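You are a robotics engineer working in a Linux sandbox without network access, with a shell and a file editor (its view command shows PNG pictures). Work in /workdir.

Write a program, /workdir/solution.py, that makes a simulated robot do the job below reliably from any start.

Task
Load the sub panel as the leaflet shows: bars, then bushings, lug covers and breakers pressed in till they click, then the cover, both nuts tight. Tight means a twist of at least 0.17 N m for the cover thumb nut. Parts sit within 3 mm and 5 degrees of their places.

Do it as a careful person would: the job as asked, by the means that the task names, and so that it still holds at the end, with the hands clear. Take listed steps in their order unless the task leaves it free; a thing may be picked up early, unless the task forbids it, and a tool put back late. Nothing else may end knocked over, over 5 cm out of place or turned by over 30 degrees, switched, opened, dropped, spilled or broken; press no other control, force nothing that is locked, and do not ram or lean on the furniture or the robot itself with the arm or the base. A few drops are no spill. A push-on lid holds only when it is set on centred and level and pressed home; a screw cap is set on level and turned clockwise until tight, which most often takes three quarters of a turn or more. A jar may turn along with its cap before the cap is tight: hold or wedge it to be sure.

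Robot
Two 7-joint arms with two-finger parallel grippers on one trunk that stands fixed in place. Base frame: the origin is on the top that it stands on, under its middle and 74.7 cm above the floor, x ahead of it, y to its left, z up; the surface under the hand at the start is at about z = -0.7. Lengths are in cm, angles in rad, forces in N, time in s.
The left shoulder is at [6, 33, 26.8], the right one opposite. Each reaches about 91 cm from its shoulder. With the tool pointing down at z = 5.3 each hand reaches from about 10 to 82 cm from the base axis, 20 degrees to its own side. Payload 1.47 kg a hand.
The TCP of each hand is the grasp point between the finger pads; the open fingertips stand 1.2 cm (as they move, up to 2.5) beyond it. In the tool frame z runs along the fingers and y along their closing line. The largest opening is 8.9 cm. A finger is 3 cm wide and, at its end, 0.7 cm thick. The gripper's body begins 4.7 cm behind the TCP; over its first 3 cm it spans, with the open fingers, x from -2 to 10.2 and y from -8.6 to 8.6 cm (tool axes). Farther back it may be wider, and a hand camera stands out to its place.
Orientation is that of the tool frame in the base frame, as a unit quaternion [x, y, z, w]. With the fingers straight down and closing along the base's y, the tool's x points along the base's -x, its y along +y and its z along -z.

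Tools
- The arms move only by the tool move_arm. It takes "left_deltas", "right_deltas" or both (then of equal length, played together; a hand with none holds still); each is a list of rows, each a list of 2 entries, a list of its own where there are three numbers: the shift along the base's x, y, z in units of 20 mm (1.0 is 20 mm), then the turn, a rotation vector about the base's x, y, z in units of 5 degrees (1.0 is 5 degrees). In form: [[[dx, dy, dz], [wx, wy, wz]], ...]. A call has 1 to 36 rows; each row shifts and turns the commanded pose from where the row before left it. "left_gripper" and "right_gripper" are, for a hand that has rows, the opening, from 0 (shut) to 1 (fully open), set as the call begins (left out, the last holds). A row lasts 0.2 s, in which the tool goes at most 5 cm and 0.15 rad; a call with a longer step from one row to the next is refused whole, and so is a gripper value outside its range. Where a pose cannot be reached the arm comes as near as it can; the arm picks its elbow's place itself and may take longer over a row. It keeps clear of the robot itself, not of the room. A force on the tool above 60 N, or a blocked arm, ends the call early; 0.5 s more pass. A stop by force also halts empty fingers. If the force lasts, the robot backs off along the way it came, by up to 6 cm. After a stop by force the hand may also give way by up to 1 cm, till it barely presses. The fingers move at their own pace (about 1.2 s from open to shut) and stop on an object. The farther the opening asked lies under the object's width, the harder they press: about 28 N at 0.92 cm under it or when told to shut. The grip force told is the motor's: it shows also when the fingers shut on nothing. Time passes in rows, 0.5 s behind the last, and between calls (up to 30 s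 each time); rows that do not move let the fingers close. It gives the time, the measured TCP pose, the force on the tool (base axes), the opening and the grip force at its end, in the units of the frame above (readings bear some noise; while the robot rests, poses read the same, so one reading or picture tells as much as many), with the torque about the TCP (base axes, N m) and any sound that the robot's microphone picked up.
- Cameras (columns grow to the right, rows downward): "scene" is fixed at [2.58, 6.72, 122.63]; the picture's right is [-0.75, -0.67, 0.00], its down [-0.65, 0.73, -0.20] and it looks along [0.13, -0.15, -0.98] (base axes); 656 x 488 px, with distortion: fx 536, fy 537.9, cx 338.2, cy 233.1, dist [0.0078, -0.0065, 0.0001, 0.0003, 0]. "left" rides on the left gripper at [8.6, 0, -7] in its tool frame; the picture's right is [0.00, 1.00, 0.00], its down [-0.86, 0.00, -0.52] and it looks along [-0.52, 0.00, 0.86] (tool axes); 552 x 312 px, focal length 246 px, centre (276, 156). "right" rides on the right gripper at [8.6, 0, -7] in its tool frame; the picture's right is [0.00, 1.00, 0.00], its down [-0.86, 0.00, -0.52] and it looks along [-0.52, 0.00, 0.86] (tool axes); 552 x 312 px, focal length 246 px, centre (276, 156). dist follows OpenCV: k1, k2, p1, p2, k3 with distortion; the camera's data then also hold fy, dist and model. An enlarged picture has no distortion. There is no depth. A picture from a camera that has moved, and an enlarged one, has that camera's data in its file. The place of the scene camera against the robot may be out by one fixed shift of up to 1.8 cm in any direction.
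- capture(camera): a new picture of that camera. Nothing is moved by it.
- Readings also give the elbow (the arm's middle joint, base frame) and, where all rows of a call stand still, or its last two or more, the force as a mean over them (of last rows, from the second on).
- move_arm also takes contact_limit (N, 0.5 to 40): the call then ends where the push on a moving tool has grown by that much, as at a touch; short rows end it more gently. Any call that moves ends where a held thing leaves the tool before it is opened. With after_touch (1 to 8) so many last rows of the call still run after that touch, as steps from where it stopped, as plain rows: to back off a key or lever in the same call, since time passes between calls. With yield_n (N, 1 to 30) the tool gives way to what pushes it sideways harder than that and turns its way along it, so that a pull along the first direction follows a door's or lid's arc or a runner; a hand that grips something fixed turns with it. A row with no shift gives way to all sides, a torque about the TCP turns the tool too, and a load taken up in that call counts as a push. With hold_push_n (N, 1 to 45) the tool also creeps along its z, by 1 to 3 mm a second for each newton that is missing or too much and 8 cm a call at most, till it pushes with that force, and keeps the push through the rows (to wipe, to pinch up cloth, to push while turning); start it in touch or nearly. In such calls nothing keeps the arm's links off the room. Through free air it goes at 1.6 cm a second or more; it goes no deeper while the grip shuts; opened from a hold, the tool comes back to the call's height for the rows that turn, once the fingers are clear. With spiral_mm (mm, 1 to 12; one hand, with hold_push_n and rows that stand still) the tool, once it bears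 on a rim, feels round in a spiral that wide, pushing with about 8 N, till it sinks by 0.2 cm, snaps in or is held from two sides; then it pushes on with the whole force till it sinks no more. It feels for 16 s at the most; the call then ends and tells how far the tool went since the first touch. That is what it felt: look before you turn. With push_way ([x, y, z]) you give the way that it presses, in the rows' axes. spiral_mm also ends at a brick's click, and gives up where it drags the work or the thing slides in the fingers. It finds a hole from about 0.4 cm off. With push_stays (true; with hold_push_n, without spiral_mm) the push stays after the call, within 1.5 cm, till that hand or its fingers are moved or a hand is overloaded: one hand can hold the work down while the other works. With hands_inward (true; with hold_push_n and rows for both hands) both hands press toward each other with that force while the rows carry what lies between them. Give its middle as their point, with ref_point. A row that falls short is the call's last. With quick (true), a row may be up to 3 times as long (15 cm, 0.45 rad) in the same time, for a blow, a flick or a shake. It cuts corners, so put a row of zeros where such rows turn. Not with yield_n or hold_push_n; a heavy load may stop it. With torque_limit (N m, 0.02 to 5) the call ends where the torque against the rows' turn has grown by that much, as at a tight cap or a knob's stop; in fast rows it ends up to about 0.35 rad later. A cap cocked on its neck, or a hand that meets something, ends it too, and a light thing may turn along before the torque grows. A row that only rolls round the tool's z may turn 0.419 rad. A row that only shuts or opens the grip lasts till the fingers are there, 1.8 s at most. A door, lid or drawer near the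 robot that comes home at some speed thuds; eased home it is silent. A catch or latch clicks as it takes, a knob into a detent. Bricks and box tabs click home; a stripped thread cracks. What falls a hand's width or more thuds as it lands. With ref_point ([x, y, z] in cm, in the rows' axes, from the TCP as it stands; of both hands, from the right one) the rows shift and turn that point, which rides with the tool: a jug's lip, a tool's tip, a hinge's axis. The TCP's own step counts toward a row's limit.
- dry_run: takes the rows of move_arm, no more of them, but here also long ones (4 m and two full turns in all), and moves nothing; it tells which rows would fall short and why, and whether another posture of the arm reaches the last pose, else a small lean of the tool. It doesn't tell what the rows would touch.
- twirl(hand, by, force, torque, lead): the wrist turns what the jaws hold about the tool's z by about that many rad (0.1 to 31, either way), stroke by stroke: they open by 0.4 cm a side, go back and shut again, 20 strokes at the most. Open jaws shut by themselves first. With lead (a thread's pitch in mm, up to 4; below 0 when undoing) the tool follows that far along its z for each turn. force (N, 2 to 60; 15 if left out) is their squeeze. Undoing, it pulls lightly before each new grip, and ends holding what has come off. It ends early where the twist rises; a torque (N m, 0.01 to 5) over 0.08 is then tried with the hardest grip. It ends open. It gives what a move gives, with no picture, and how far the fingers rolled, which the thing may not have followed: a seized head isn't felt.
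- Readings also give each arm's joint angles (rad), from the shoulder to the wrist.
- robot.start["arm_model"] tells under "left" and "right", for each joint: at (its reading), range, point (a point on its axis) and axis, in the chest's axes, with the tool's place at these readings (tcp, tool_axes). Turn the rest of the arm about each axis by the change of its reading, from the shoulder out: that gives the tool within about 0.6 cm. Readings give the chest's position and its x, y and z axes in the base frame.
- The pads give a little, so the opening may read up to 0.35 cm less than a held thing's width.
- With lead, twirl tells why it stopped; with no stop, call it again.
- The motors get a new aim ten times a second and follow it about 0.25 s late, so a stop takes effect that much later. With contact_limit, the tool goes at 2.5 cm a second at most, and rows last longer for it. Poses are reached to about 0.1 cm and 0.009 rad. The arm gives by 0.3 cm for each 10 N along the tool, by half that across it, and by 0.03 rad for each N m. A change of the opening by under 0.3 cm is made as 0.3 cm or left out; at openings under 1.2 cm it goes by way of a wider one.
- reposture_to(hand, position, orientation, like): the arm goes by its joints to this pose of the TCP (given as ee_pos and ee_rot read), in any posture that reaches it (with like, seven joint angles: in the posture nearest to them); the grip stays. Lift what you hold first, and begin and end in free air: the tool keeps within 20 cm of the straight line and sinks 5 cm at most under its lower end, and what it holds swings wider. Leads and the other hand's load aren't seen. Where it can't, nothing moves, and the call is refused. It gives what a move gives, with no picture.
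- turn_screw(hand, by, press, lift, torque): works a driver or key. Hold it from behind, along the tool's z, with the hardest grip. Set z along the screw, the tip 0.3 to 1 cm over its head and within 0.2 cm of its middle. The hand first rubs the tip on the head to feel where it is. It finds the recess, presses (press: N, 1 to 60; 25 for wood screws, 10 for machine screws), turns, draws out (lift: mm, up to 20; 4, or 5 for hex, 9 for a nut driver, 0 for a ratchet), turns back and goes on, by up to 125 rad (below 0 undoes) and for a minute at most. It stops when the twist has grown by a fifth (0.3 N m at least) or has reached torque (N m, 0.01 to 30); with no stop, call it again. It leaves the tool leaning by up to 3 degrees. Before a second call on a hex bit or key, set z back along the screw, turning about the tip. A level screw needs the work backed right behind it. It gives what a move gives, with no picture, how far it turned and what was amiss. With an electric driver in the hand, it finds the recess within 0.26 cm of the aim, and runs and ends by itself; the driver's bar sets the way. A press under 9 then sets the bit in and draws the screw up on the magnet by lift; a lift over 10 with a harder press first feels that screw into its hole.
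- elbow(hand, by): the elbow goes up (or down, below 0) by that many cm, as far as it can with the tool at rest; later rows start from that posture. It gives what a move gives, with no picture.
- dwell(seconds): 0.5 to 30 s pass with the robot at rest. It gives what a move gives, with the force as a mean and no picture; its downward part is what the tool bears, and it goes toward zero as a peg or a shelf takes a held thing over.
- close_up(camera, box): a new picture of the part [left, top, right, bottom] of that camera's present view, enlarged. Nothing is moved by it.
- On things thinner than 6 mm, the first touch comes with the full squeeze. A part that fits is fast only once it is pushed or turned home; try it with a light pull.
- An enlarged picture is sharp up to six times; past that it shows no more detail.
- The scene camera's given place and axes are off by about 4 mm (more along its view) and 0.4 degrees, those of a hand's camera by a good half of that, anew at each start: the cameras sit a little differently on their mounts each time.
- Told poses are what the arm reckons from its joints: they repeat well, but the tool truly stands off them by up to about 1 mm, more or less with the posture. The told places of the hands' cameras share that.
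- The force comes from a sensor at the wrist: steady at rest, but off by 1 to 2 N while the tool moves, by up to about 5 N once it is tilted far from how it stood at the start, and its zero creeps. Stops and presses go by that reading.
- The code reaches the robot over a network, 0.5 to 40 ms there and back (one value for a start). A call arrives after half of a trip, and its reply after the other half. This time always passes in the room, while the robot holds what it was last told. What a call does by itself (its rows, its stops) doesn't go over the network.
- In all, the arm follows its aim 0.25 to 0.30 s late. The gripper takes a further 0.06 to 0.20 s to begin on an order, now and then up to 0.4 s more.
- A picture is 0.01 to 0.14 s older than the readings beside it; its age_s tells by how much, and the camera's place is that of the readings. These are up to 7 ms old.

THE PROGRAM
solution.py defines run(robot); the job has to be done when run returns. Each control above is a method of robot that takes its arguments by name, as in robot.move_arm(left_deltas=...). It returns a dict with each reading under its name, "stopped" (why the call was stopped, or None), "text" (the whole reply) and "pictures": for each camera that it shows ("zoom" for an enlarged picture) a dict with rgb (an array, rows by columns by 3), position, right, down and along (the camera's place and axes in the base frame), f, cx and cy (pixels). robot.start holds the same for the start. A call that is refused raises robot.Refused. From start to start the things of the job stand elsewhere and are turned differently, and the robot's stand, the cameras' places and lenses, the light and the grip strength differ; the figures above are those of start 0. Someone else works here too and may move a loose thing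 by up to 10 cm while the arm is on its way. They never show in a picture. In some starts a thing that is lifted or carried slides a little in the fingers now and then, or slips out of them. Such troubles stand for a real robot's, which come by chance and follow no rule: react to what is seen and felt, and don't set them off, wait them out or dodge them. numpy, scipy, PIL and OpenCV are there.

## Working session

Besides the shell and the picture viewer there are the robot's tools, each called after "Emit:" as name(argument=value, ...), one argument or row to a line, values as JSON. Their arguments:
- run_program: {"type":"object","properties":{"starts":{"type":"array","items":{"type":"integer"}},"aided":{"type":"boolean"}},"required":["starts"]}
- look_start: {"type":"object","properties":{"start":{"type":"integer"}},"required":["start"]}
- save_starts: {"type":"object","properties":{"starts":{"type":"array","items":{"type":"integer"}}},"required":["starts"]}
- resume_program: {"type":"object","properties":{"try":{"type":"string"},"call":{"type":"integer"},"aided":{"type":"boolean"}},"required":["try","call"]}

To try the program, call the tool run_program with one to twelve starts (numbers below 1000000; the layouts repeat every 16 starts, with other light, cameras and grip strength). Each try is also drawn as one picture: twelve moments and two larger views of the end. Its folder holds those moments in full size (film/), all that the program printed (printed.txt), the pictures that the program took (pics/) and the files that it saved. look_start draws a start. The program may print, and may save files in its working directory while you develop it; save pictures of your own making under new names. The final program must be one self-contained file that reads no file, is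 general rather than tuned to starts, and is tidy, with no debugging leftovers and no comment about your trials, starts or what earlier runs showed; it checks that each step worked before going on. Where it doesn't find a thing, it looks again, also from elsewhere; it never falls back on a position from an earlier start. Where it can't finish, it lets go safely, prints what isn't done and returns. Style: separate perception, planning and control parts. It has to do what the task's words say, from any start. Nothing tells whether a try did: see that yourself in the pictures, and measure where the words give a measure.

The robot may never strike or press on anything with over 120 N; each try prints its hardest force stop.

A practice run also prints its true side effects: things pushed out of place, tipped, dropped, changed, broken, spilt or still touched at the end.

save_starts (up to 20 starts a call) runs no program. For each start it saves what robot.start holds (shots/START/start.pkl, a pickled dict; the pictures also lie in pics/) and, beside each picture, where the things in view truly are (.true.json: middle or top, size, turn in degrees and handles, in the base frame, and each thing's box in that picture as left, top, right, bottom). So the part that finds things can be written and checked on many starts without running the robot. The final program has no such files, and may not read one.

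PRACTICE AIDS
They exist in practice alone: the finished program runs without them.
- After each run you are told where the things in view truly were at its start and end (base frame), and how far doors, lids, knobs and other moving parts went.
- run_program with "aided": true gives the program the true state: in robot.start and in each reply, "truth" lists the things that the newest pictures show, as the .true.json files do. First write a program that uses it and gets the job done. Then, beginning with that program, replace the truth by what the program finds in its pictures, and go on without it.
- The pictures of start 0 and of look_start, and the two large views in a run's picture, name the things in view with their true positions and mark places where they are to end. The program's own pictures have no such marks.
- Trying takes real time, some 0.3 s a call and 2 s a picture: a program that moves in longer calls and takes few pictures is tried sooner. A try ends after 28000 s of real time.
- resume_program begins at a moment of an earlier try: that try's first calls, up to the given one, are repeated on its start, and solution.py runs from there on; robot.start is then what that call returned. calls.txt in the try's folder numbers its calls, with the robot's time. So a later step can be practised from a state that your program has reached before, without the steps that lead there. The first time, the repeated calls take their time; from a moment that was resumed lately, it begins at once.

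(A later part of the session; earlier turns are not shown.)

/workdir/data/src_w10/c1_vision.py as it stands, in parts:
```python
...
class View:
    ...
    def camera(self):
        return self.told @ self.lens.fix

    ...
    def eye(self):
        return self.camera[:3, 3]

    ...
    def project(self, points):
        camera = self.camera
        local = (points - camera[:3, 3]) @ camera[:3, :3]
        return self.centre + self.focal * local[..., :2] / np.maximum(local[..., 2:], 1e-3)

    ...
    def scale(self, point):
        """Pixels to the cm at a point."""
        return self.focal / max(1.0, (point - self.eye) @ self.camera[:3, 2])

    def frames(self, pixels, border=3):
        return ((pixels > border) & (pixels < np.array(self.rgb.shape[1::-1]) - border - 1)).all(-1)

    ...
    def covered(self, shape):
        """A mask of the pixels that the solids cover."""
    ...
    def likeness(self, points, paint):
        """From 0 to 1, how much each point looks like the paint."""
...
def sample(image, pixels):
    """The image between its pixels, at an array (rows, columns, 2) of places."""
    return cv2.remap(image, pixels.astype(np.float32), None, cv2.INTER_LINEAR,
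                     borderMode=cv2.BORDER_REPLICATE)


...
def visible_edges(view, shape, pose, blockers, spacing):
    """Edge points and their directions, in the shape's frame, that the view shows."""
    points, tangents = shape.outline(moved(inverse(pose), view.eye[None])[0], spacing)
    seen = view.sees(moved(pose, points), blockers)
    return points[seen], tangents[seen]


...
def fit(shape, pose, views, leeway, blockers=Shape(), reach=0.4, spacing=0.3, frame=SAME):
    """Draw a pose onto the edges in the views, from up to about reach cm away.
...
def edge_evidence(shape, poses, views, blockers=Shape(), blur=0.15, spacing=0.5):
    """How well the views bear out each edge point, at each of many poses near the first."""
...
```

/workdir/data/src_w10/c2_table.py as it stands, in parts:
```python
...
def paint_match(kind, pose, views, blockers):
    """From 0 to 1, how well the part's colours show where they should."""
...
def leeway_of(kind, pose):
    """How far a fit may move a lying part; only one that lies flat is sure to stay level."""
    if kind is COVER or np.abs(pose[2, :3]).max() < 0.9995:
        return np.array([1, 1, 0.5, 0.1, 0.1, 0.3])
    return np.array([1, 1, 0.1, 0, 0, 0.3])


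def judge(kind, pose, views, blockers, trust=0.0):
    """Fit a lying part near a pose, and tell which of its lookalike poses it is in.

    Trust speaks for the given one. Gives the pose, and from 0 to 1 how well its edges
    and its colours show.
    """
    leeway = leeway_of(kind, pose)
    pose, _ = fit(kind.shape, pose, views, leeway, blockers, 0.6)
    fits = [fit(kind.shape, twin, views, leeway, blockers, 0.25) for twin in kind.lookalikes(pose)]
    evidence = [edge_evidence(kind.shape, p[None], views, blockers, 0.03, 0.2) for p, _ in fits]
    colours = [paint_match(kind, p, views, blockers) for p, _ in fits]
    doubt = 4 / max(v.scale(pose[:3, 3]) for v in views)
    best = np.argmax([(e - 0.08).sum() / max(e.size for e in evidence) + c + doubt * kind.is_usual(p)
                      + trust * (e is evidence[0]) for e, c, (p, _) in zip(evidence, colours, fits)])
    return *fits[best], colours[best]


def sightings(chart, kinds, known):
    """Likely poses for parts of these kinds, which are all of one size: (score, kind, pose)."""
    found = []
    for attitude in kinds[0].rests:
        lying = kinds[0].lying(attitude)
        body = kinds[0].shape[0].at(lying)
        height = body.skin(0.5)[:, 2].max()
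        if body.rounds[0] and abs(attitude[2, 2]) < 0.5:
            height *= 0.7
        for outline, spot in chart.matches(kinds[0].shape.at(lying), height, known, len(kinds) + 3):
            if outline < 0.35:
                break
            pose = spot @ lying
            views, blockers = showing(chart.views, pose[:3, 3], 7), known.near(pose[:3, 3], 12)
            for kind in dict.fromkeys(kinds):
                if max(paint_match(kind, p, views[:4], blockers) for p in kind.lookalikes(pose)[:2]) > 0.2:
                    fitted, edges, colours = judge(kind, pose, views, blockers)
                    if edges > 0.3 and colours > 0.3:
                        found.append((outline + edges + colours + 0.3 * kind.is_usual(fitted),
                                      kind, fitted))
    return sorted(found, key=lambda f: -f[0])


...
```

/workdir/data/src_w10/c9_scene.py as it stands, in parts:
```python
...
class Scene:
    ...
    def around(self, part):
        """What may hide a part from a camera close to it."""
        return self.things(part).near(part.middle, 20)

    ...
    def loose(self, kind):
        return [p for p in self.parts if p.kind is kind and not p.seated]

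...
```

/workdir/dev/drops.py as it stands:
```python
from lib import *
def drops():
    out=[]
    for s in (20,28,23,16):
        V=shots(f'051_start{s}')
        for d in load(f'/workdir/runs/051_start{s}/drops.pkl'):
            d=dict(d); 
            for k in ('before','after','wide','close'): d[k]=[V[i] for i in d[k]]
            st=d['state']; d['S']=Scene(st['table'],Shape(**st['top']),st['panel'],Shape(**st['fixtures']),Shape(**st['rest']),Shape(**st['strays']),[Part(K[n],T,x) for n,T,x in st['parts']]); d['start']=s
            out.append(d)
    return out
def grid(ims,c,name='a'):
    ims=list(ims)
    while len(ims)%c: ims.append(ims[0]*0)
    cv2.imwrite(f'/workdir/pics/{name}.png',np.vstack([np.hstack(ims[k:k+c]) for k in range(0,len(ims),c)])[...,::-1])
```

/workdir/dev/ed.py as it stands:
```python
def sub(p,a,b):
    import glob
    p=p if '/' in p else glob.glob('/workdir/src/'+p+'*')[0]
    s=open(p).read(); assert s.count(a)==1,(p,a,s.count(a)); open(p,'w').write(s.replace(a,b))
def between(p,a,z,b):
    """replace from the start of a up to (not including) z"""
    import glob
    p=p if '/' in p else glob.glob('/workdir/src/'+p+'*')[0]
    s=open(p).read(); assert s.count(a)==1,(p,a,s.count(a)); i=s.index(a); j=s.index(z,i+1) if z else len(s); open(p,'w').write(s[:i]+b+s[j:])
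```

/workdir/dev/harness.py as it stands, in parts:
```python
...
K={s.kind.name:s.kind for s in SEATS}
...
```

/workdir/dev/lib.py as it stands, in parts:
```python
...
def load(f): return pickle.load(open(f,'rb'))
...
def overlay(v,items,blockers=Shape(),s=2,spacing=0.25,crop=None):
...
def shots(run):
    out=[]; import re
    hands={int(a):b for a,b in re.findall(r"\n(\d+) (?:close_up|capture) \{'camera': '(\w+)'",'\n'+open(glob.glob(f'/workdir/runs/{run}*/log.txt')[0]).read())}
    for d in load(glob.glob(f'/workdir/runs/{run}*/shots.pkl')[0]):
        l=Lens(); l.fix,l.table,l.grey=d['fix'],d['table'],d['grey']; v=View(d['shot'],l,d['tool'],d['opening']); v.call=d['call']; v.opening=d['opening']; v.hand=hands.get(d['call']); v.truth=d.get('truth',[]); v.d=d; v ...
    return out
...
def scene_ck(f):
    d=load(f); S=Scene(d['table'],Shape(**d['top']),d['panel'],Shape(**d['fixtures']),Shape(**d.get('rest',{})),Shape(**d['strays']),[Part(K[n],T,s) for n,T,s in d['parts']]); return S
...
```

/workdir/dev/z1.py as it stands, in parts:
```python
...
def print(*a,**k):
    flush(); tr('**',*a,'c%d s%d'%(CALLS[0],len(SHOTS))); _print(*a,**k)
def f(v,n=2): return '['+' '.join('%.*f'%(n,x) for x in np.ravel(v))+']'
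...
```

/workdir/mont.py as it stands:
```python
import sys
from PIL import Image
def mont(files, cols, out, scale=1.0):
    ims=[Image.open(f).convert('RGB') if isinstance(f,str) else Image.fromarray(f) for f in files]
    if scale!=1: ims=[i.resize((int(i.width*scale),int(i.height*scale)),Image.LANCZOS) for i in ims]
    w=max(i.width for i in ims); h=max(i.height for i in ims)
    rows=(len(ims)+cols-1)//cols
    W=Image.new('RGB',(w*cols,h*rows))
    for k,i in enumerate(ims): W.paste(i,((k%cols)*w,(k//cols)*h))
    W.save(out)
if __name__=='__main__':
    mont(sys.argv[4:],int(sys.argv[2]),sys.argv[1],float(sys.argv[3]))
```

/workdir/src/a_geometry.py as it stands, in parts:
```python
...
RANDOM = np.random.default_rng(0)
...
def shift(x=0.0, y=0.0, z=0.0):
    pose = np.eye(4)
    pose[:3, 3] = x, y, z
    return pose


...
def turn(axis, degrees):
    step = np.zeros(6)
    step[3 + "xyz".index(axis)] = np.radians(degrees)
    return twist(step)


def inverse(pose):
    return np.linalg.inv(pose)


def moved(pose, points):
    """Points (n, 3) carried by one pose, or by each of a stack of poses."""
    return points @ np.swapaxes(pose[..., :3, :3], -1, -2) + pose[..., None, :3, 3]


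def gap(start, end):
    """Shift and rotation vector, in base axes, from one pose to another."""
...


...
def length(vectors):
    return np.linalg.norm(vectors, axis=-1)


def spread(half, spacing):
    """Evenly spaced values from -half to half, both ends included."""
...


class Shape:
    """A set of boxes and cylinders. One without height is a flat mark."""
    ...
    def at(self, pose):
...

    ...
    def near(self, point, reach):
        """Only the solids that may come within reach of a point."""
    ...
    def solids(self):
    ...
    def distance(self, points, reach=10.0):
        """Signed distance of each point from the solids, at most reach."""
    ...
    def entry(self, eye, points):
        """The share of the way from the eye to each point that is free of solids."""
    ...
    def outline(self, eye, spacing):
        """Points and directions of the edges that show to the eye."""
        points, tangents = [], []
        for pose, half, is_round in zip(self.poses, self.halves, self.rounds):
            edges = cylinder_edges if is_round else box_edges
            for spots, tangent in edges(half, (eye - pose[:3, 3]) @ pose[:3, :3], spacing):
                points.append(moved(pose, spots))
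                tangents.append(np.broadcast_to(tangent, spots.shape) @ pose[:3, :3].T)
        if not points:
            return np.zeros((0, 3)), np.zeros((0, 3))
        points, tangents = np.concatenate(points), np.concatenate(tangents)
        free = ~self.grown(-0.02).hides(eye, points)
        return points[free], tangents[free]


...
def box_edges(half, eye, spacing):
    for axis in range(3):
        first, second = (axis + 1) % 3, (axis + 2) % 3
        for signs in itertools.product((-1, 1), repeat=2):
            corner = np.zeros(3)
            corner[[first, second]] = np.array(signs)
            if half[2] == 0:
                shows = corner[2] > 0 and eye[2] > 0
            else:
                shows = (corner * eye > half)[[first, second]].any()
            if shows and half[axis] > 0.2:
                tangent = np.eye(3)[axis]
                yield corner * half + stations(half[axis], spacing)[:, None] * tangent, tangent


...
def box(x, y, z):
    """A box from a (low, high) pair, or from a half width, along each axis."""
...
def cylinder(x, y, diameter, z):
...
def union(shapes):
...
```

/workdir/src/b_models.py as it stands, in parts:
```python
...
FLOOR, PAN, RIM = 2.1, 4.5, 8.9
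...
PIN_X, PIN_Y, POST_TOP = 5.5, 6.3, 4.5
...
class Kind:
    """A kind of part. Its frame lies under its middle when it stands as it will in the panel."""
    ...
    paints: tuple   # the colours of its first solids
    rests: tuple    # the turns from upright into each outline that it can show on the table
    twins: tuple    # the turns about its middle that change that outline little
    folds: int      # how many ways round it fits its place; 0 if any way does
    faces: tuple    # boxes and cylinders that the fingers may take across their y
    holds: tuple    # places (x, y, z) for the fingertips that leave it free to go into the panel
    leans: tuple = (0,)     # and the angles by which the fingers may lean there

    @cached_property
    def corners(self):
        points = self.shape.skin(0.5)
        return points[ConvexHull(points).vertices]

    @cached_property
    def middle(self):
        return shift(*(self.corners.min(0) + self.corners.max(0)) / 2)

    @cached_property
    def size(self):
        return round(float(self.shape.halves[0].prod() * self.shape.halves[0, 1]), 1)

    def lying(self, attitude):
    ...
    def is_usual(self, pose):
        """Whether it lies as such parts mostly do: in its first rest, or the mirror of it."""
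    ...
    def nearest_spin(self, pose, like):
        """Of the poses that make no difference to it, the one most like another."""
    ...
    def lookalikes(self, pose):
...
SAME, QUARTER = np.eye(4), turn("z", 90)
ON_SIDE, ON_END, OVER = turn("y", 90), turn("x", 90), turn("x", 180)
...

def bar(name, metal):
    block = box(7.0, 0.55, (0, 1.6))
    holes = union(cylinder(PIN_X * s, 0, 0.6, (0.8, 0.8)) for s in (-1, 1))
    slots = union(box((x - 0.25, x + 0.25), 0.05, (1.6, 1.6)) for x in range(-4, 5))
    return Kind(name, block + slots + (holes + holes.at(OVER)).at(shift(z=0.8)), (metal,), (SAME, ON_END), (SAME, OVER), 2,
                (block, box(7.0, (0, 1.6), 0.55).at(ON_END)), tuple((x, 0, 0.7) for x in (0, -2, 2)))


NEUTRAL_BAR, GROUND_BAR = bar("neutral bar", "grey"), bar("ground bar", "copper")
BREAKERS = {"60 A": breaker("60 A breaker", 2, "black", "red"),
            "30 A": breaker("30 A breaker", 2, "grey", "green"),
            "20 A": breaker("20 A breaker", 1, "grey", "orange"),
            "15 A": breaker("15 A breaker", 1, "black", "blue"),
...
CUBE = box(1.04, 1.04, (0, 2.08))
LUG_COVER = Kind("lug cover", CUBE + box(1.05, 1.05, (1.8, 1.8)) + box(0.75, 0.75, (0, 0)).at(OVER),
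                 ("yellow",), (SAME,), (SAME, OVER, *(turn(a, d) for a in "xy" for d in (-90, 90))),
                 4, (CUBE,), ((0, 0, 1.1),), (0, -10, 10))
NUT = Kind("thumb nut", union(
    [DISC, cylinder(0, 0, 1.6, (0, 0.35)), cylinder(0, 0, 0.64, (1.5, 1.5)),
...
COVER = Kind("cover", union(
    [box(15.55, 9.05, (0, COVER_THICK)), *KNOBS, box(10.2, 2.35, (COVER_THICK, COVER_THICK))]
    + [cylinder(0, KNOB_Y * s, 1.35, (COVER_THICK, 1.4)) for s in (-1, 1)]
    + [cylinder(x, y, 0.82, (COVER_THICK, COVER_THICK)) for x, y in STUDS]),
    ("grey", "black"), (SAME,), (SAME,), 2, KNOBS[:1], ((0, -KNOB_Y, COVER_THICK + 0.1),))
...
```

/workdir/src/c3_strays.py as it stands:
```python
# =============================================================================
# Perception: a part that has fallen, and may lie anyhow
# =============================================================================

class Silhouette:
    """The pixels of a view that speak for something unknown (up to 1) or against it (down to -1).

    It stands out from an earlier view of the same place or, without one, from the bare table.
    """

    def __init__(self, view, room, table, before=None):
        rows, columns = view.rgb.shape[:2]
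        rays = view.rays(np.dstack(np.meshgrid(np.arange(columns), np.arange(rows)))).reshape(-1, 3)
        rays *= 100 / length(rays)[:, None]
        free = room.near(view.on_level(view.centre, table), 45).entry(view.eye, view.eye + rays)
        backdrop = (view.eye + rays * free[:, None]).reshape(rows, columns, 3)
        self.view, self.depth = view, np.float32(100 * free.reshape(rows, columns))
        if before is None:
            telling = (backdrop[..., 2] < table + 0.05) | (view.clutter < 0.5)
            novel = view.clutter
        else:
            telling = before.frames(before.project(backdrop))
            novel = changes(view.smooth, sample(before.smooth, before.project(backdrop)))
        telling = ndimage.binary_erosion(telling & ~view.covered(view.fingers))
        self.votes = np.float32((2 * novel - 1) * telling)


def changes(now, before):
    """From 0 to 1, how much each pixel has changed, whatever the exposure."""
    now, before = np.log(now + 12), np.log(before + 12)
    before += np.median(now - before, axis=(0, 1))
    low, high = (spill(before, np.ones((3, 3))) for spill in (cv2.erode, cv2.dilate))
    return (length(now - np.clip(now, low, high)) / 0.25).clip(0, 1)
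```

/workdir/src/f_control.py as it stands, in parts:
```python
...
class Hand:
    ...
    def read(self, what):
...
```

View /workdir/pics/a.png

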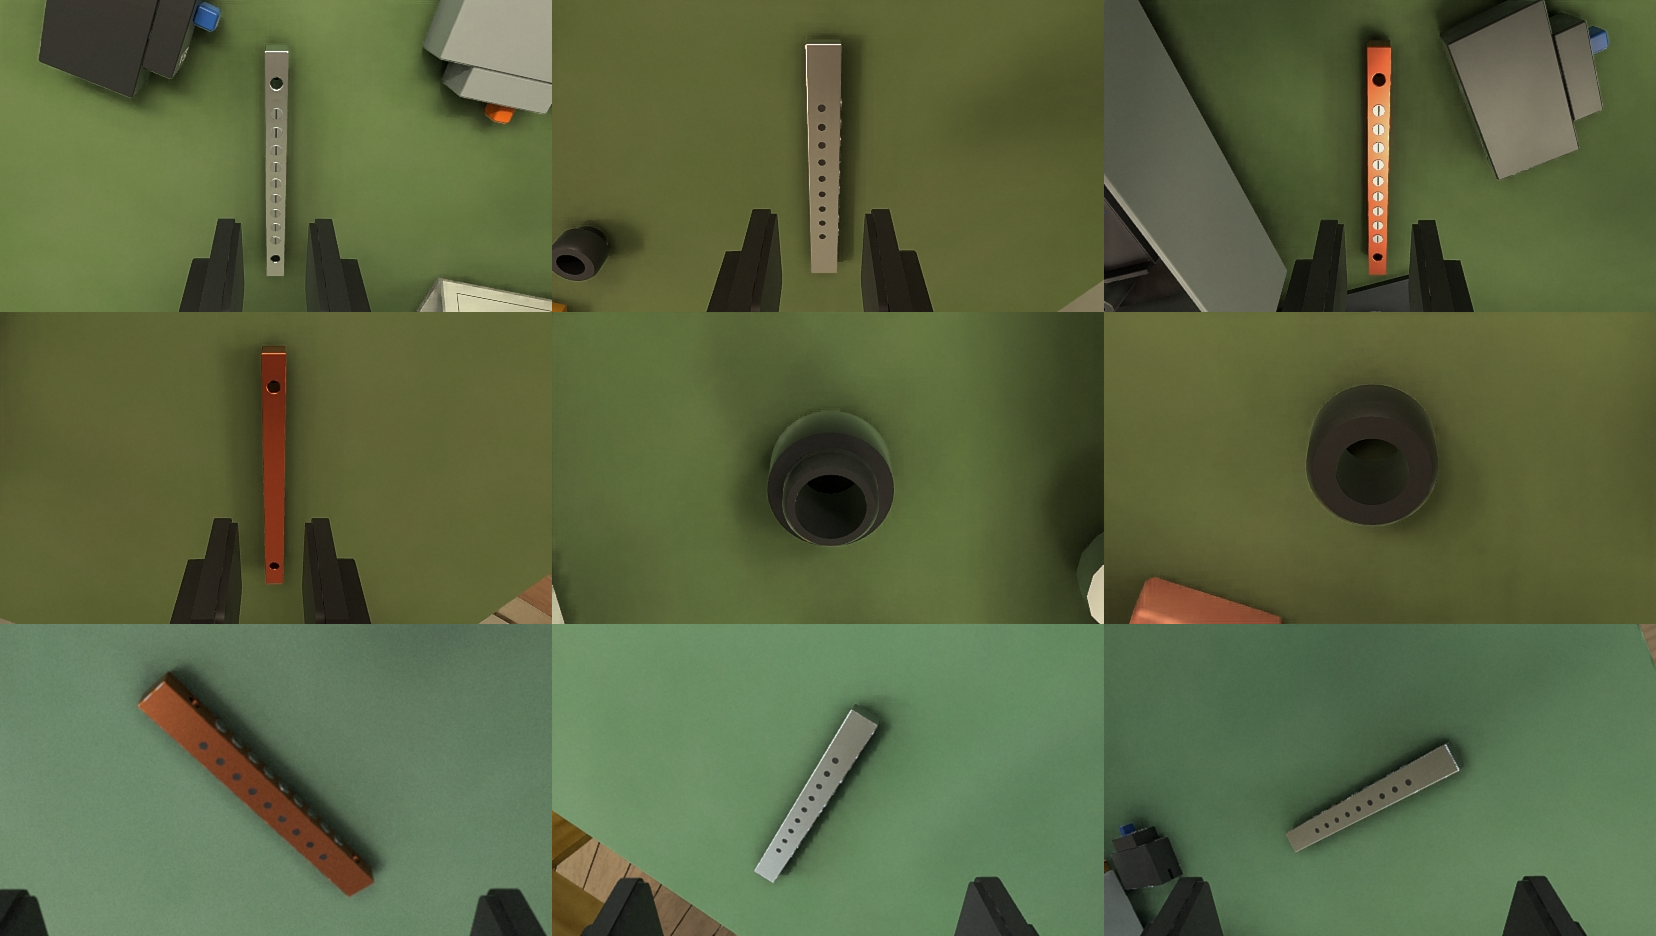

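```bash
cd /workdir/dev; cat > r.py <<'EOF'
from ed import *
sub('a_','''            edges = cylinder_edges if is_round else box_edges
            for spots, tangent in edges(half, (eye - pose[:3, 3]) @ pose[:3, :3], spacing):
''','''            edges, local = cylinder_edges if is_round else box_edges, (eye - pose[:3, 3]) @ pose[:3, :3]
            if half[2] == 0 and local[2] < 0.25 * length(local):
                continue
            for spots, tangent in edges(half, local, spacing):
''')
sub('a_','shows = corner[2] > 0 and eye[2] > 0','shows = corner[2] > 0')
between('b_','def bar(name','NEUTRAL_BAR, GROUND_BAR =','''def bar(name, metal):
    block = box(7.0, 0.55, (0, 1.6))
    slots = union(box((x - 0.25, x + 0.25), 0.05, (1.6, 1.6)) for x in range(-4, 5))
    pin_holes = union(cylinder(PIN_X * s, 0, 0.6, (0.8, 0.8)).at(shift(z=0.8) @ face)
                      for s in (-1, 1) for face in (SAME, OVER))
    wire_holes = union(cylinder(x, 0, 0.38, (0.55, 0.55)).at(shift(z=0.68) @ turn("x", angle))
                       for x in range(-4, 5) for angle in (-90, 90))
    return Kind(name, block + slots + pin_holes + wire_holes, (metal,), (SAME, ON_END), (SAME, OVER), 2,
                (block, box(7.0, (0, 1.6), 0.55).at(ON_END)), tuple((x, 0, 0.7) for x in (0, -2, 2)))


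''')
open('/workdir/src/c3_strays.py','w').write('''# =============================================================================
# Perception: a part that has fallen, and may lie anyhow
# =============================================================================

SIGHTS = Rotation.random(600, 0).as_matrix()[:, 2]


@lru_cache(maxsize=None)
def outlines(kind):
    """For each of the sights: points of the outline about the part's middle, directions, weights."""
    shape, found = kind.shape.at(inverse(kind.middle)), []
    shape = shape[shape.halves.max(1) > 0.3]
    for sight in SIGHTS:
        points, tangents = shape.outline(25 * sight, 0.2)
        some = np.linspace(0, len(points) - 1, 48).astype(int)
        found.append((points[some], tangents[some], len(points) * length(np.cross(tangents[some], sight))))
    points, tangents, weights = (np.array(a, np.float32) for a in zip(*found))
    return points, tangents, weights / weights.sum(1).mean()


def backdrop(view, room, coarseness=4):
    """For each pixel, the point of the known room that it shows."""
    rows, columns = view.rgb.shape[:2]
    rays = 100 * view.rays(np.dstack(np.meshgrid(np.arange(columns), np.arange(rows))))
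    few = rays[coarseness // 2::coarseness, coarseness // 2::coarseness]
    free = room.entry(view.eye, view.eye + few.reshape(-1, 3)).reshape(few.shape[:2])
    return view.eye + rays * cv2.resize(free, (columns, rows))[..., None]


class Witness:
    """A view that is asked about many poses of one part; the edges of known things do not count."""

    def __init__(self, view, kind, room, spot):
        self.view, self.kind, self.scale = view, kind, view.scale(spot)
        behind = backdrop(view, room)
        self.depth = np.float32((behind - view.eye) @ view.camera[:3, 2])
        self.depth[view.covered(view.fingers)] = 0
        few = behind[2::4, 2::4]
        paint = np.max([view.likeness(few.reshape(-1, 3), paint) for paint in kind.paints], 0)
        self.paint = cv2.resize(np.float32(paint).reshape(few.shape[:2]), self.depth.shape[::-1])
        known = np.ones(self.depth.shape, np.float32)
        for pixel in view.project(visible_edges(view, room[room.halves.max(1) < 30], SAME, Shape(), 0.08)[0]):
            cv2.circle(known, tuple(np.int32(pixel)), int(0.06 * self.scale) + 2, 0, -1)
        self.edges = view.edge_field * known[..., None]

    def scores(self, middles, blur):
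        """How well the view bears out each pose of the part's middle."""
        width = max(0.6, blur * self.scale)
        edges = cv2.GaussianBlur(self.edges, (0, 0), width) * max(1, 0.6 * width)
        layers = np.dstack([edges, np.minimum(self.paint, 0.4) - 0.3, self.depth])
        local = np.float32(inverse(self.view.camera) @ middles)
        turns, places = np.swapaxes(local[:, :3, :3], 1, 2), local[:, None, :3, 3]
        sights = np.argmin((places @ local[:, :3, :3])[:, 0] @ np.float32(SIGHTS.T), axis=1)
        points, tangents, weights = (a[sights] for a in outlines(self.kind))
        points, tangents = points @ turns + places, tangents @ turns
        flat = points[..., :2] / points[..., 2:]
        x, y = (tangents[..., k] - flat[..., k] * tangents[..., 2] for k in (0, 1))
        pixels = np.float32(self.view.centre) + self.view.focal * flat
        found = sample(layers, pixels)
        inside = sample(layers, 0.75 * pixels + 0.25 * self.view.project(middles[:, None, :3, 3]))
        along = (found[..., 0] * (y * y - x * x) - found[..., 1] * 2 * x * y) / (x * x + y * y + 1e-9)
        shown = self.view.frames(pixels) & (points[..., 2] < found[..., 3] + 0.5 + blur)
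        return (weights * shown * (np.minimum(along, 1) + inside[..., 2] - 0.1)).sum(1)


class Bed:
    """The known things about a spot, which a part may lie on but not in."""

    def __init__(self, kind, room, spot, reach):
        skin = moved(inverse(kind.middle), kind.shape.skin(0.5))
        self.skin = skin[RANDOM.permutation(len(skin))[:150]]
        steps = spread(length(skin).max() + reach, 0.25)
        self.low, self.cell = spot + steps[0], steps[1] - steps[0]
        self.room = room.distance(spot + np.stack(np.meshgrid(steps, steps, steps, indexing="ij"), -1), 2)

    def misfits(self, middles):
        """How far the part would float, or be sunk in something, at each pose of its middle."""
        cells = np.rint((moved(middles, self.skin) - self.low) / self.cell).clip(0, len(self.room) - 1)
        return np.abs(self.room[tuple(np.moveaxis(cells.astype(int), -1, 0))].min(1))


def likely_poses(kind, spot, reach, views, room, count=5):
    """Poses in any attitude, with the middle within reach of a spot, that suit the views."""
    witnesses, bed = [Witness(view, kind, room, spot) for view in views], Bed(kind, room, spot, reach)
    size = length(bed.skin).max()
    swing = 1 / np.sqrt((bed.skin ** 2).sum(1).mean() - (bed.skin ** 2).mean(0))

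    def scores(middles, blur):
        return (np.mean([witness.scores(middles, blur) for witness in witnesses], 0)
                - 0.2 * np.maximum(bed.misfits(middles) - 0.2 - blur, 0))

    middles = np.tile(SAME, (150000, 1, 1))
    middles[:, :3, :3] = Rotation.random(len(middles), RANDOM).as_matrix()
    middles[:, :3, 3] = spot + RANDOM.uniform(-reach, reach, (len(middles), 3))
    misfits = np.concatenate([bed.misfits(some) for some in np.split(middles, 30)])
    middles = middles[np.argsort(misfits)[:24000]]
    for blur, keep in ((0.2 * size ** 0.5, 1200), (0.2, 300), (0.1, 120)):
        marks = scores(middles, blur)
        best = np.argsort(-marks)[:keep]
        middles, marks = middles[best], marks[best]
        for _ in range(20):
            steps = np.tile(SAME, (keep, 1, 1))
            steps[:, :3, :3] = Rotation.from_rotvec(RANDOM.normal(0, 0.6 * blur * swing, (keep, 3))).as_matrix()
            steps[:, :3, 3] = RANDOM.normal(0, 0.6 * blur, (keep, 3))
            tried = scores(middles @ steps, blur)
            middles[tried > marks], marks = (middles @ steps)[tried > marks], np.maximum(tried, marks)
    poses, found = middles[np.argsort(-marks)] @ inverse(kind.middle), []
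    for pose in poses:
        if len(found) < count and all(length(gap(kind.nearest_spin(pose, p), p) * (1, 1, 1, 2, 2, 2)) > 0.7 for p in found):
            found.append(pose)
    return found


def examine(kind, spot, reach, views, room):
    """The pose of a part that lies anyhow near a spot, and from 0 to 1 how well it shows."""
    leeway = (1, 1, 1, 0.3, 0.3, 0.3)
    rough = [fit(kind.shape, pose, views, leeway, room, 0.3) for pose in likely_poses(kind, spot, reach, views, room)]
    twins = kind.lookalikes(max(rough, key=lambda f: f[1])[0])
    fits = rough + [fit(kind.shape, twin, views, leeway, room, 0.3) for twin in twins]
    evidence = [edge_evidence(kind.shape, p[None], views, room, 0.03, 0.2) for p, _ in fits]
    marks = [(e - 0.08).sum() / max(e.size for e in evidence) + 0.5 * paint_match(kind, p, views, room)
             for e, (p, _) in zip(evidence, fits)]
    DBG[:]=[(m,s,p) for m,(p,s) in zip(marks,fits)]
    return fits[np.argmax(marks)]
DBG=[]

''')
EOF
python3 r.py; cat > t_ex.py <<'EOF'
from drops import *
D=drops(); ims=[]; rng=np.random.default_rng(int(sys.argv[1]))
for i in (map(int,sys.argv[3:]) if sys.argv[3:] else range(int(sys.argv[2]=='b'),len(D),2)):
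    d=D[i]
    if not d['close']: continue
    S=d['S']; k=K[d['kind']]; c=np.array(d['truth']['centre']); spot=c+rng.uniform(-1,1,3); t0=time.time(); S.strays=Shape()
    room=S.room().near(spot,20)
    P,s=examine(k,spot,2.0,d['close'],room)
    tilt=np.degrees(np.arccos(P[2,2].clip(-1,1))); e=length((P@k.middle)[:3,3]-c); best=max(m for m,_,_ in DBG)
    riv=max([m for m,_,p in DBG if p[:3,2]@P[:3,2]<0.8 or (k.folds==1 and p[:3,0]@P[:3,0]<0.8)]+[0])
    print(i,k.name[:8],d['where'],'OK ' if e<0.4 and abs(tilt-d['truth']['tilt'])<6 else 'BAD','e%.1f tilt %.0f/%d sup %.2f m %.2f/%.2f t%.0f'%(e,tilt,d['truth']['tilt'],s,best,riv,time.time()-t0),flush=True)
    im=cv2.resize(overlay(d['close'][0],[(k.shape,P)],room,1,0.15)[:,80:472],(235,187),interpolation=cv2.INTER_AREA); cv2.putText(im,str(i),(4,14),0,0.5,(255,255,0),1); ims.append(im)
    pickle.dump(P,open(f'/workdir/data/droppose{i}.pkl','wb'))
grid(ims,min(7,len(ims)),sys.argv[2])
EOF
export OMP_NUM_THREADS=1 OPENBLAS_NUM_THREADS=1; (timeout 570 python3 t_ex.py 0 a > /tmp/a.txt 2>&1 & timeout 570 python3 t_ex.py 0 b > /tmp/b.txt 2>&1; wait); cat /tmp/a.txt /tmp/b.txt | sort -n
```

```text
0 thumb nu table OK  e0.2 tilt 1/0 sup 0.84 m 0.77/0.71 t6
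1 15 A bre panel OK  e0.1 tilt 82/82 sup 0.83 m 0.92/0.65 t8
2 15 A bre table OK  e0.1 tilt 90/90 sup 0.64 m 0.88/0.64 t7
3 bushing table OK  e0.1 tilt 179/180 sup 0.60 m 0.83/0.44 t7
4 60 A bre table OK  e0.1 tilt 2/0 sup 0.66 m 0.77/0.47 t8
5 lug cove panel BAD e0.1 tilt 1/90 sup 0.72 m 0.87/0.86 t8
6 ground b table OK  e0.0 tilt 91/90 sup 0.79 m 0.96/0.79 t6
7 20 A bre cover OK  e0.2 tilt 90/90 sup 0.71 m 0.97/0.70 t5
8 30 A bre table OK  e0.1 tilt 90/90 sup 0.69 m 0.95/0.72 t7
9 thumb nu panel OK  e0.1 tilt 1/0 sup 0.77 m 0.86/0.80 t7
10 neutral  table OK  e0.1 tilt 92/90 sup 0.85 m 0.97/0.76 t6
11 bushing table OK  e0.1 tilt 37/37 sup 0.62 m 0.87/0.65 t6
12 GFI brea panel OK  e0.1 tilt 113/112 sup 0.85 m 1.07/1.01 t8
13 lug cove table OK  e0.1 tilt 90/90 sup 0.67 m 1.14/1.02 t4
14 bushing table OK  e0.1 tilt 0/0 sup 0.67 m 0.93/0.60 t7
15 ground b panel OK  e0.0 tilt 180/180 sup 0.83 m 0.74/0.73 t8
16 lug cove table OK  e0.1 tilt 91/90 sup 0.87 m 1.21/1.06 t7
17 neutral  table OK  e0.1 tilt 89/90 sup 0.92 m 0.93/0.76 t5
18 thumb nu table OK  e0.0 tilt 91/90 sup 0.82 m 0.66/0.63 t7
19 15 A bre panel OK  e0.2 tilt 72/72 sup 0.76 m 0.87/0.64 t8
20 lug cove table OK  e0.1 tilt 91/90 sup 0.66 m 1.03/1.00 t5
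21 20 A bre cover OK  e0.0 tilt 80/80 sup 0.85 m 1.02/0.74 t6
22 bushing table OK  e0.1 tilt 90/90 sup 0.68 m 0.88/0.52 t8
23 thumb nu panel BAD e0.4 tilt 160/98 sup 0.42 m 0.40/0.33 t8
24 15 A bre table OK  e0.1 tilt 90/90 sup 0.77 m 0.82/0.64 t9
25 GFI brea table OK  e0.1 tilt 91/90 sup 0.81 m 1.17/0.83 t9
26 30 A bre panel OK  e0.1 tilt 80/80 sup 0.82 m 0.97/0.74 t9
28 bushing panel BAD e0.6 tilt 11/90 sup 0.36 m 0.50/0.45 t6
31 ground b table OK  e0.1 tilt 87/90 sup 0.85 m 0.97/0.84 t5
32 thumb nu panel OK  e0.1 tilt 2/0 sup 0.72 m 0.92/0.86 t8
33 20 A bre table OK  e0.1 tilt 90/90 sup 0.83 m 1.03/0.79 t9
34 lug cove cover BAD e0.1 tilt 178/90 sup 0.66 m 1.03/1.01 t4
35 bushing table OK  e0.1 tilt 0/0 sup 0.66 m 1.03/0.74 t6
36 30 A bre panel OK  e0.1 tilt 153/154 sup 0.75 m 0.96/0.85 t4
37 15 A bre table OK  e0.2 tilt 90/90 sup 0.78 m 0.84/0.58 t6
```

```bash
cd /workdir/dev; cat > r.py <<'EOF'
from drops import *
D=drops(); ims=[]
for i in (13,20,34,5):
    P=load(f'/workdir/data/droppose{i}.pkl')
    row=[overlay(v,[(LUG_COVER.shape,P)],D[i]['S'].room(),1,0.3)[:,110:442] for v in D[i]['close']]; ims+=row+[row[0]*0]*(4-len(row))
grid(ims,4)
EOF
python3 r.py
```

```text
(no output)
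```

View /workdir/pics/a.png

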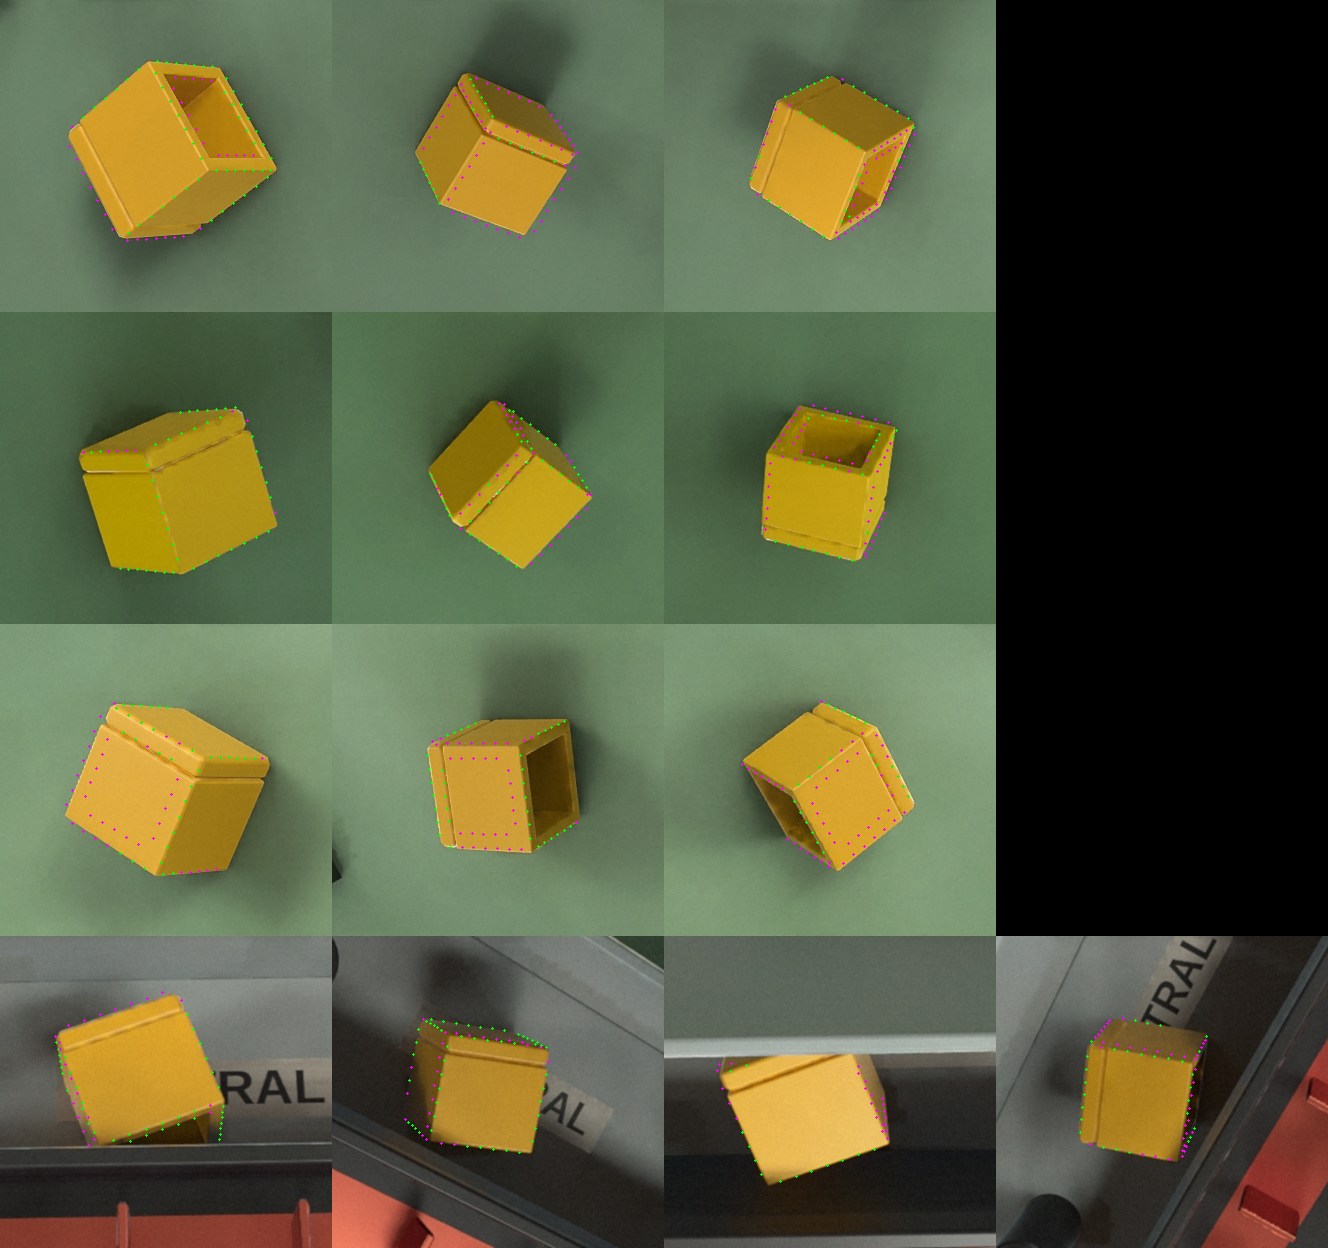

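```bash
cd /workdir/dev; cat > r.py <<'EOF'
from ed import *
between('b_','LUG_COVER = Kind(','NUT = Kind(','''GROOVE = union(box(1.0, 0.02, (1.04, 1.04)).at(turn("z", a) @ shift(z=1.8) @ ON_END)
               for a in range(0, 360, 90))
LUG_COVER = Kind("lug cover", CUBE + GROOVE + box(0.79, 0.79, (0, 0)).at(OVER),
                 ("yellow",), (SAME,), (SAME, OVER, *(turn(a, d) for a in "xy" for d in (-90, 90))),
                 4, (CUBE,), ((0, 0, 1.1),), (0, -10, 10))
''')
between('c2','def judge(','def sightings(','''def merits(kind, poses, views, blockers):
    """How far the edges speak for each of some rival poses; each view may be a little off."""
    def evidence(pose, view):
        if len(views) > 1 and view.scale(pose[:3, 3]) > 16:
            pose, _ = fit(kind.shape, pose, [view], (0.05, 0.05, 0.05, 0, 0, 0), blockers, 0.3)
        return edge_evidence(kind.shape, pose[None], [view], blockers, 0.03, 0.2)[0] - BIAS[0]

    found = [np.concatenate([evidence(pose, view) for view in views] + [[0]]) for pose in poses]
    return np.array([e.sum() for e in found]) / max(map(len, found))
BIAS=[0.15]

def judge(kind, pose, views, blockers, trust=0.0, doubt=0.0):
    """Fit a lying part near a pose, and tell which of its lookalike poses it is in.

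    Trust speaks for the given one, doubt against any that is unusual. Gives the pose,
    and from 0 to 1 how well its edges and its colours show.
    """
    leeway = leeway_of(kind, pose)
    pose, _ = fit(kind.shape, pose, views, leeway, blockers, 0.6)
    poses, edges = zip(*[fit(kind.shape, twin, views, leeway, blockers, 0.25)
                         for twin in kind.lookalikes(pose)])
    colours = [paint_match(kind, p, views, blockers) for p in poses]
    favours = [doubt * kind.is_usual(p) + trust * (p is poses[0]) for p in poses]
    JD[:]=merits(kind, poses, views, blockers) + colours
    best = np.argmax(np.add(JD, favours))
    return poses[best], edges[best], colours[best]
JD=[]

''')
sub('c2','judge(kind, pose, views, blockers)\n','judge(kind, pose, views, blockers, doubt=0.3)\n')
between('c3','    evidence = [edge_evidence','    DBG[:]','''    marks = merits(kind, [p for p, _ in fits], views, room) + [paint_match(kind, p, views, room) / 2 for p, _ in fits]
''')
EOF
python3 r.py; cat > t_hov.py <<'EOF'
from lib import *
import collections,re
res=collections.defaultdict(list)
for run in sys.argv[1:]:
    V=shots(run); tr=open(glob.glob(f'/workdir/runs/{run}*/trace.txt')[0]).read()
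    for m in re.finditer(r' c(\d+) t\d+\n  seen .*? s(\d+)',tr):
        v=V[int(m[2])]; n,P=v.d['fits'][0]; k=K[n]
        if k is COVER: continue
        S=scene_ck(glob.glob(f'/workdir/runs/{run}*/ck_{m[1]}.pkl')[0]); part=min(S.parts,key=lambda p:length(p.middle-P[:3,3]))
        t=min(v.truth,key=lambda t:length(t['centre']-(P@k.middle)[:3,3]),default=None)
        ok=t is None or abs(np.degrees(np.arccos(P[2,2].clip(-1,1)))-t['tilt'])<20
        row=[]
        for b in (0.08,0.15,0.25):
            BIAS[0]=b; judge(k,P,[v],S.around(part)); row.append(JD[0]-max(JD[1:]))
        res[n[-7:]+' up%.0f'%abs(P[2,2])+('' if ok else ' WRONG')].append(row)
for k,r in sorted(res.items()): r=np.array(r); print(k,len(r),'min',r.min(0).round(2),'med',np.median(r,0).round(2),'max',r.max(0).round(2))
EOF
export OMP_NUM_THREADS=1 OPENBLAS_NUM_THREADS=1; (timeout 570 python3 t_ex.py 0 a 0 5 9 12 13 15 16 18 20 23 28 32 34 > /tmp/a.txt 2>&1 & timeout 570 python3 t_hov.py 047_start32 047_start34 047_start36 047_start37 047_start38 047_start39 047_start40 052_start27 > /tmp/b.txt 2>&1; wait); cat /tmp/a.txt /tmp/b.txt
```

```text
0 thumb nu table OK  e0.2 tilt 1/0 sup 0.84 m 0.79/0.70 t5
5 lug cove panel OK  e0.1 tilt 89/90 sup 0.76 m 0.84/0.73 t10
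9 thumb nu panel OK  e0.1 tilt 0/0 sup 0.79 m 0.87/0.77 t8
12 GFI brea panel OK  e0.1 tilt 113/112 sup 0.85 m 1.04/0.97 t11
13 lug cove table OK  e0.1 tilt 91/90 sup 0.73 m 1.16/0.96 t6
15 ground b panel OK  e0.0 tilt 180/180 sup 0.83 m 0.67/0.65 t4
16 lug cove table OK  e0.1 tilt 90/90 sup 0.78 m 1.06/0.96 t3
18 thumb nu table BAD e2.7 tilt 179/90 sup 0.48 m 0.43/0.29 t4
20 lug cove table OK  e0.1 tilt 90/90 sup 0.65 m 1.04/0.99 t3
23 thumb nu panel BAD e1.0 tilt 117/98 sup 0.35 m 0.39/0.35 t4
28 bushing panel BAD e0.0 tilt 17/90 sup 0.34 m 0.44/0.41 t5
32 thumb nu panel OK  e0.1 tilt 2/0 sup 0.83 m 0.94/0.84 t4
34 lug cove cover OK  e0.1 tilt 90/90 sup 0.80 m 1.05/0.87 t4
breaker up0 35 min [-0. -0. -0.] med [0.37 0.37 0.36] max [0.53 0.53 0.53]
breaker up1 26 min [0.24 0.24 0.25] med [0.46 0.46 0.46] max [0.64 0.64 0.64]
bushing up1 28 min [-0.    0.    0.01] med [0.54 0.54 0.54] max [0.78 0.78 0.77]
g cover up1 11 min [-0.04 -0.02  0.01] med [-0.    0.02  0.04] max [0.07 0.09 0.12]
g cover up1 WRONG 4 min [-0.19 -0.17 -0.14] med [-0.17 -0.15 -0.12] max [-0.05 -0.04 -0.02]
ral bar up0 1 min [0.32 0.32 0.32] med [0.32 0.32 0.32] max [0.32 0.32 0.32]
ral bar up1 9 min [0.07 0.06 0.05] med [0.13 0.12 0.1 ] max [0.13 0.12 0.11]
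umb nut up1 15 min [0.01 0.03 0.06] med [0.04 0.06 0.09] max [0.21 0.19 0.16]
und bar up0 13 min [-0.02 -0.02 -0.02] med [0.3 0.3 0.3] max [0.33 0.33 0.33]
und bar up1 9 min [0.01 0.03 0.02] med [0.09 0.08 0.06] max [0.12 0.11 0.1 ]
```

```bash
cd /workdir/dev; grep -h -o "\*\* [A-Za-z ]*: .*\." ../runs/04[0-9]*/trace.txt | sed 's/the [a-zA-Z0-9 ]* \(is\|does\|could\|lies\|met\|has\) /X \1 /' | cut -c1-80 | sort | uniq -c | sort -rn | head -20; cat > r.py <<'EOF'
from ed import *
sub('c2','BIAS=[0.15]','BIAS=[0.2]')
between('c3','class Bed:','    for blur, keep in','''class Bed:
    """The known things in a region, which a part may lie on but not in."""

    def __init__(self, kind, region, room):
        skin = moved(inverse(kind.middle), kind.shape.skin(0.5))
        self.skin = skin[RANDOM.permutation(len(skin))[:150]]
        self.frame, self.half, _ = next(region.solids())
        reach = self.half + kind.radius
        self.grid = self.frame @ shift(*-reach) @ np.diag([0.25, 0.25, 0.25, 1])
        cells = np.moveaxis(np.indices(np.int32(8 * reach) + 2), 0, -1)
        self.room = room.distance(moved(self.grid, cells), 2)

    def misfits(self, middles):
        """How far the part would float, or be sunk in something, at each pose of its middle."""
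        cells = np.rint(moved(inverse(self.grid) @ middles, self.skin)).astype(int)
        cells = cells.clip(0, np.array(self.room.shape) - 1)
        return np.abs(self.room[tuple(np.moveaxis(cells, -1, 0))].min(1))

    def guesses(self):
        """Random poses of the middle at which the part about rests on something."""
        middles = np.tile(SAME, (12000, 1, 1))
        middles[:, :3, :3] = Rotation.random(len(middles), RANDOM).as_matrix()
        middles[:, :3, 3] = moved(self.frame, RANDOM.uniform(-1, 1, (len(middles), 3)) * self.half)
        return middles[np.argsort(self.misfits(middles))[:2000]]


def likely_poses(kind, region, views, room, count=6):
    """Poses in any attitude, with the part's middle in a region, that suit the views."""
    bed = Bed(kind, region, room)
    witnesses = [Witness(view, kind, room, bed.frame[:3, 3]) for view in views]
    swing = 1 / np.sqrt((bed.skin ** 2).sum(1).mean() - (bed.skin ** 2).mean(0))

    def scores(middles, blur):
        return np.concatenate([np.mean([witness.scores(some, blur) for witness in witnesses], 0)
                               - 0.2 * np.maximum(bed.misfits(some) - 0.2 - blur, 0)
                               for some in np.array_split(middles, len(middles) // 5000 + 1)])

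    middles = np.concatenate([bed.guesses() for _ in range(int(5 * bed.half.prod() ** 0.5))])
''')
sub('c3','0.2 * size ** 0.5','0.2 * kind.radius ** 0.5')
sub('c3','def examine(kind, spot, reach, views','def examine(kind, region, views')
sub('c3','likely_poses(kind, spot, reach, views','likely_poses(kind, region, views')
sub('b_','''    @cached_property
    def size(self):''','''    @cached_property
    def radius(self):
        return length(self.corners - self.middle[:3, 3]).max()

    @cached_property
    def size(self):''')
sub('/workdir/dev/t_ex.py',"    P,s=examine(k,spot,2.0,d['close'],room)\n","""    for j in range(i):
        if D[j]['start']==d['start'] and D[j]['close']: room+=K[D[j]['kind']].shape.at(load(f'/workdir/data/droppose{j}.pkl'))
    if WHOLE: P,s=examine(k,box(15,8.5,(FLOOR,RIM+3)).at(S.panel) if d['where']=='panel' else box(15.5,9,(0,4)).at(S.loose(COVER)[0].pose),d['after'],room)
    else: P,s=examine(k,box(2,2,2).at(shift(*spot)),d['close'],room)
""")
sub('/workdir/dev/t_ex.py',"D=drops();","import os; WHOLE=os.environ.get('WHOLE'); D=drops();")
sub('/workdir/dev/t_ex.py',"near(spot,20)","near(spot,40 if WHOLE else 20)")
sub('/workdir/dev/t_ex.py',"    pickle.dump(P,","    if not WHOLE and e<0.4: pickle.dump(P,")
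EOF
python3 r.py; export OMP_NUM_THREADS=1 OPENBLAS_NUM_THREADS=1; python3 t_ex.py 0 a 18 23; (WHOLE=1 timeout 540 python3 t_ex.py 0 a 1 5 7 9 12 15 19 > /tmp/a.txt 2>&1 & WHOLE=1 timeout 540 python3 t_ex.py 0 b 21 23 26 28 32 36 > /tmp/b.txt 2>&1; wait); cat /tmp/a.txt /tmp/b.txt
```

```text
     28 ** Looking again: the part slipped out of the fingers.
     16 ** Looking again: X is not where it was.
     13 ** Trying again: X does not go into its seat.
     12 ** Trying again: no clear way for the arm.
      8 ** Looking again: X could not be lifted.
      5 ** Trying again: X lies otherwise than was thought.
      2 ** Looking again: the fingers did not get to the thumb nut.
      2 ** Looking again: X met something on their way to the bushing.
      1 ** right hand would fall short: row 16, 17, 18, 19, 20, 21, 22, 23, 24, 25, 26, 
      1 ** Trying again: X is not home.
      1 ** Trying again: X does not click in.
      1 ** Looking again: X met something on their way to the 20 A breaker.
18 thumb nu table BAD e2.8 tilt 179/90 sup 0.49 m 0.38/0.26 t5
23 thumb nu panel BAD e0.9 tilt 108/98 sup 0.34 m 0.33/0.27 t6
1 15 A bre panel OK  e0.1 tilt 82/82 sup 0.74 m 0.61/0.37 t20
5 lug cove panel BAD e0.2 tilt 179/90 sup 0.62 m 0.78/0.77 t18
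7 20 A bre cover OK  e0.2 tilt 93/90 sup 0.87 m 0.86/0.59 t13
9 thumb nu panel BAD e10.2 tilt 106/0 sup 0.65 m 0.40/0.27 t18
12 GFI brea panel OK  e0.1 tilt 114/112 sup 0.84 m 0.78/0.73 t20
15 ground b panel BAD e10.6 tilt 89/180 sup 0.59 m 0.51/0.47 t19
19 15 A bre panel BAD e4.0 tilt 128/72 sup 0.33 m 0.35/0.29 t18
21 20 A bre cover OK  e0.1 tilt 83/80 sup 0.85 m 0.85/0.59 t13
23 thumb nu panel BAD e15.0 tilt 94/98 sup 0.54 m 0.38/0.34 t17
26 30 A bre panel OK  e0.1 tilt 79/80 sup 0.90 m 0.81/0.59 t20
28 bushing panel BAD e13.7 tilt 75/90 sup 0.34 m 0.33/0.23 t17
32 thumb nu panel OK  e0.1 tilt 4/0 sup 0.90 m 0.63/0.58 t17
36 30 A bre panel OK  e0.1 tilt 153/154 sup 0.85 m 0.69/0.62 t19
```

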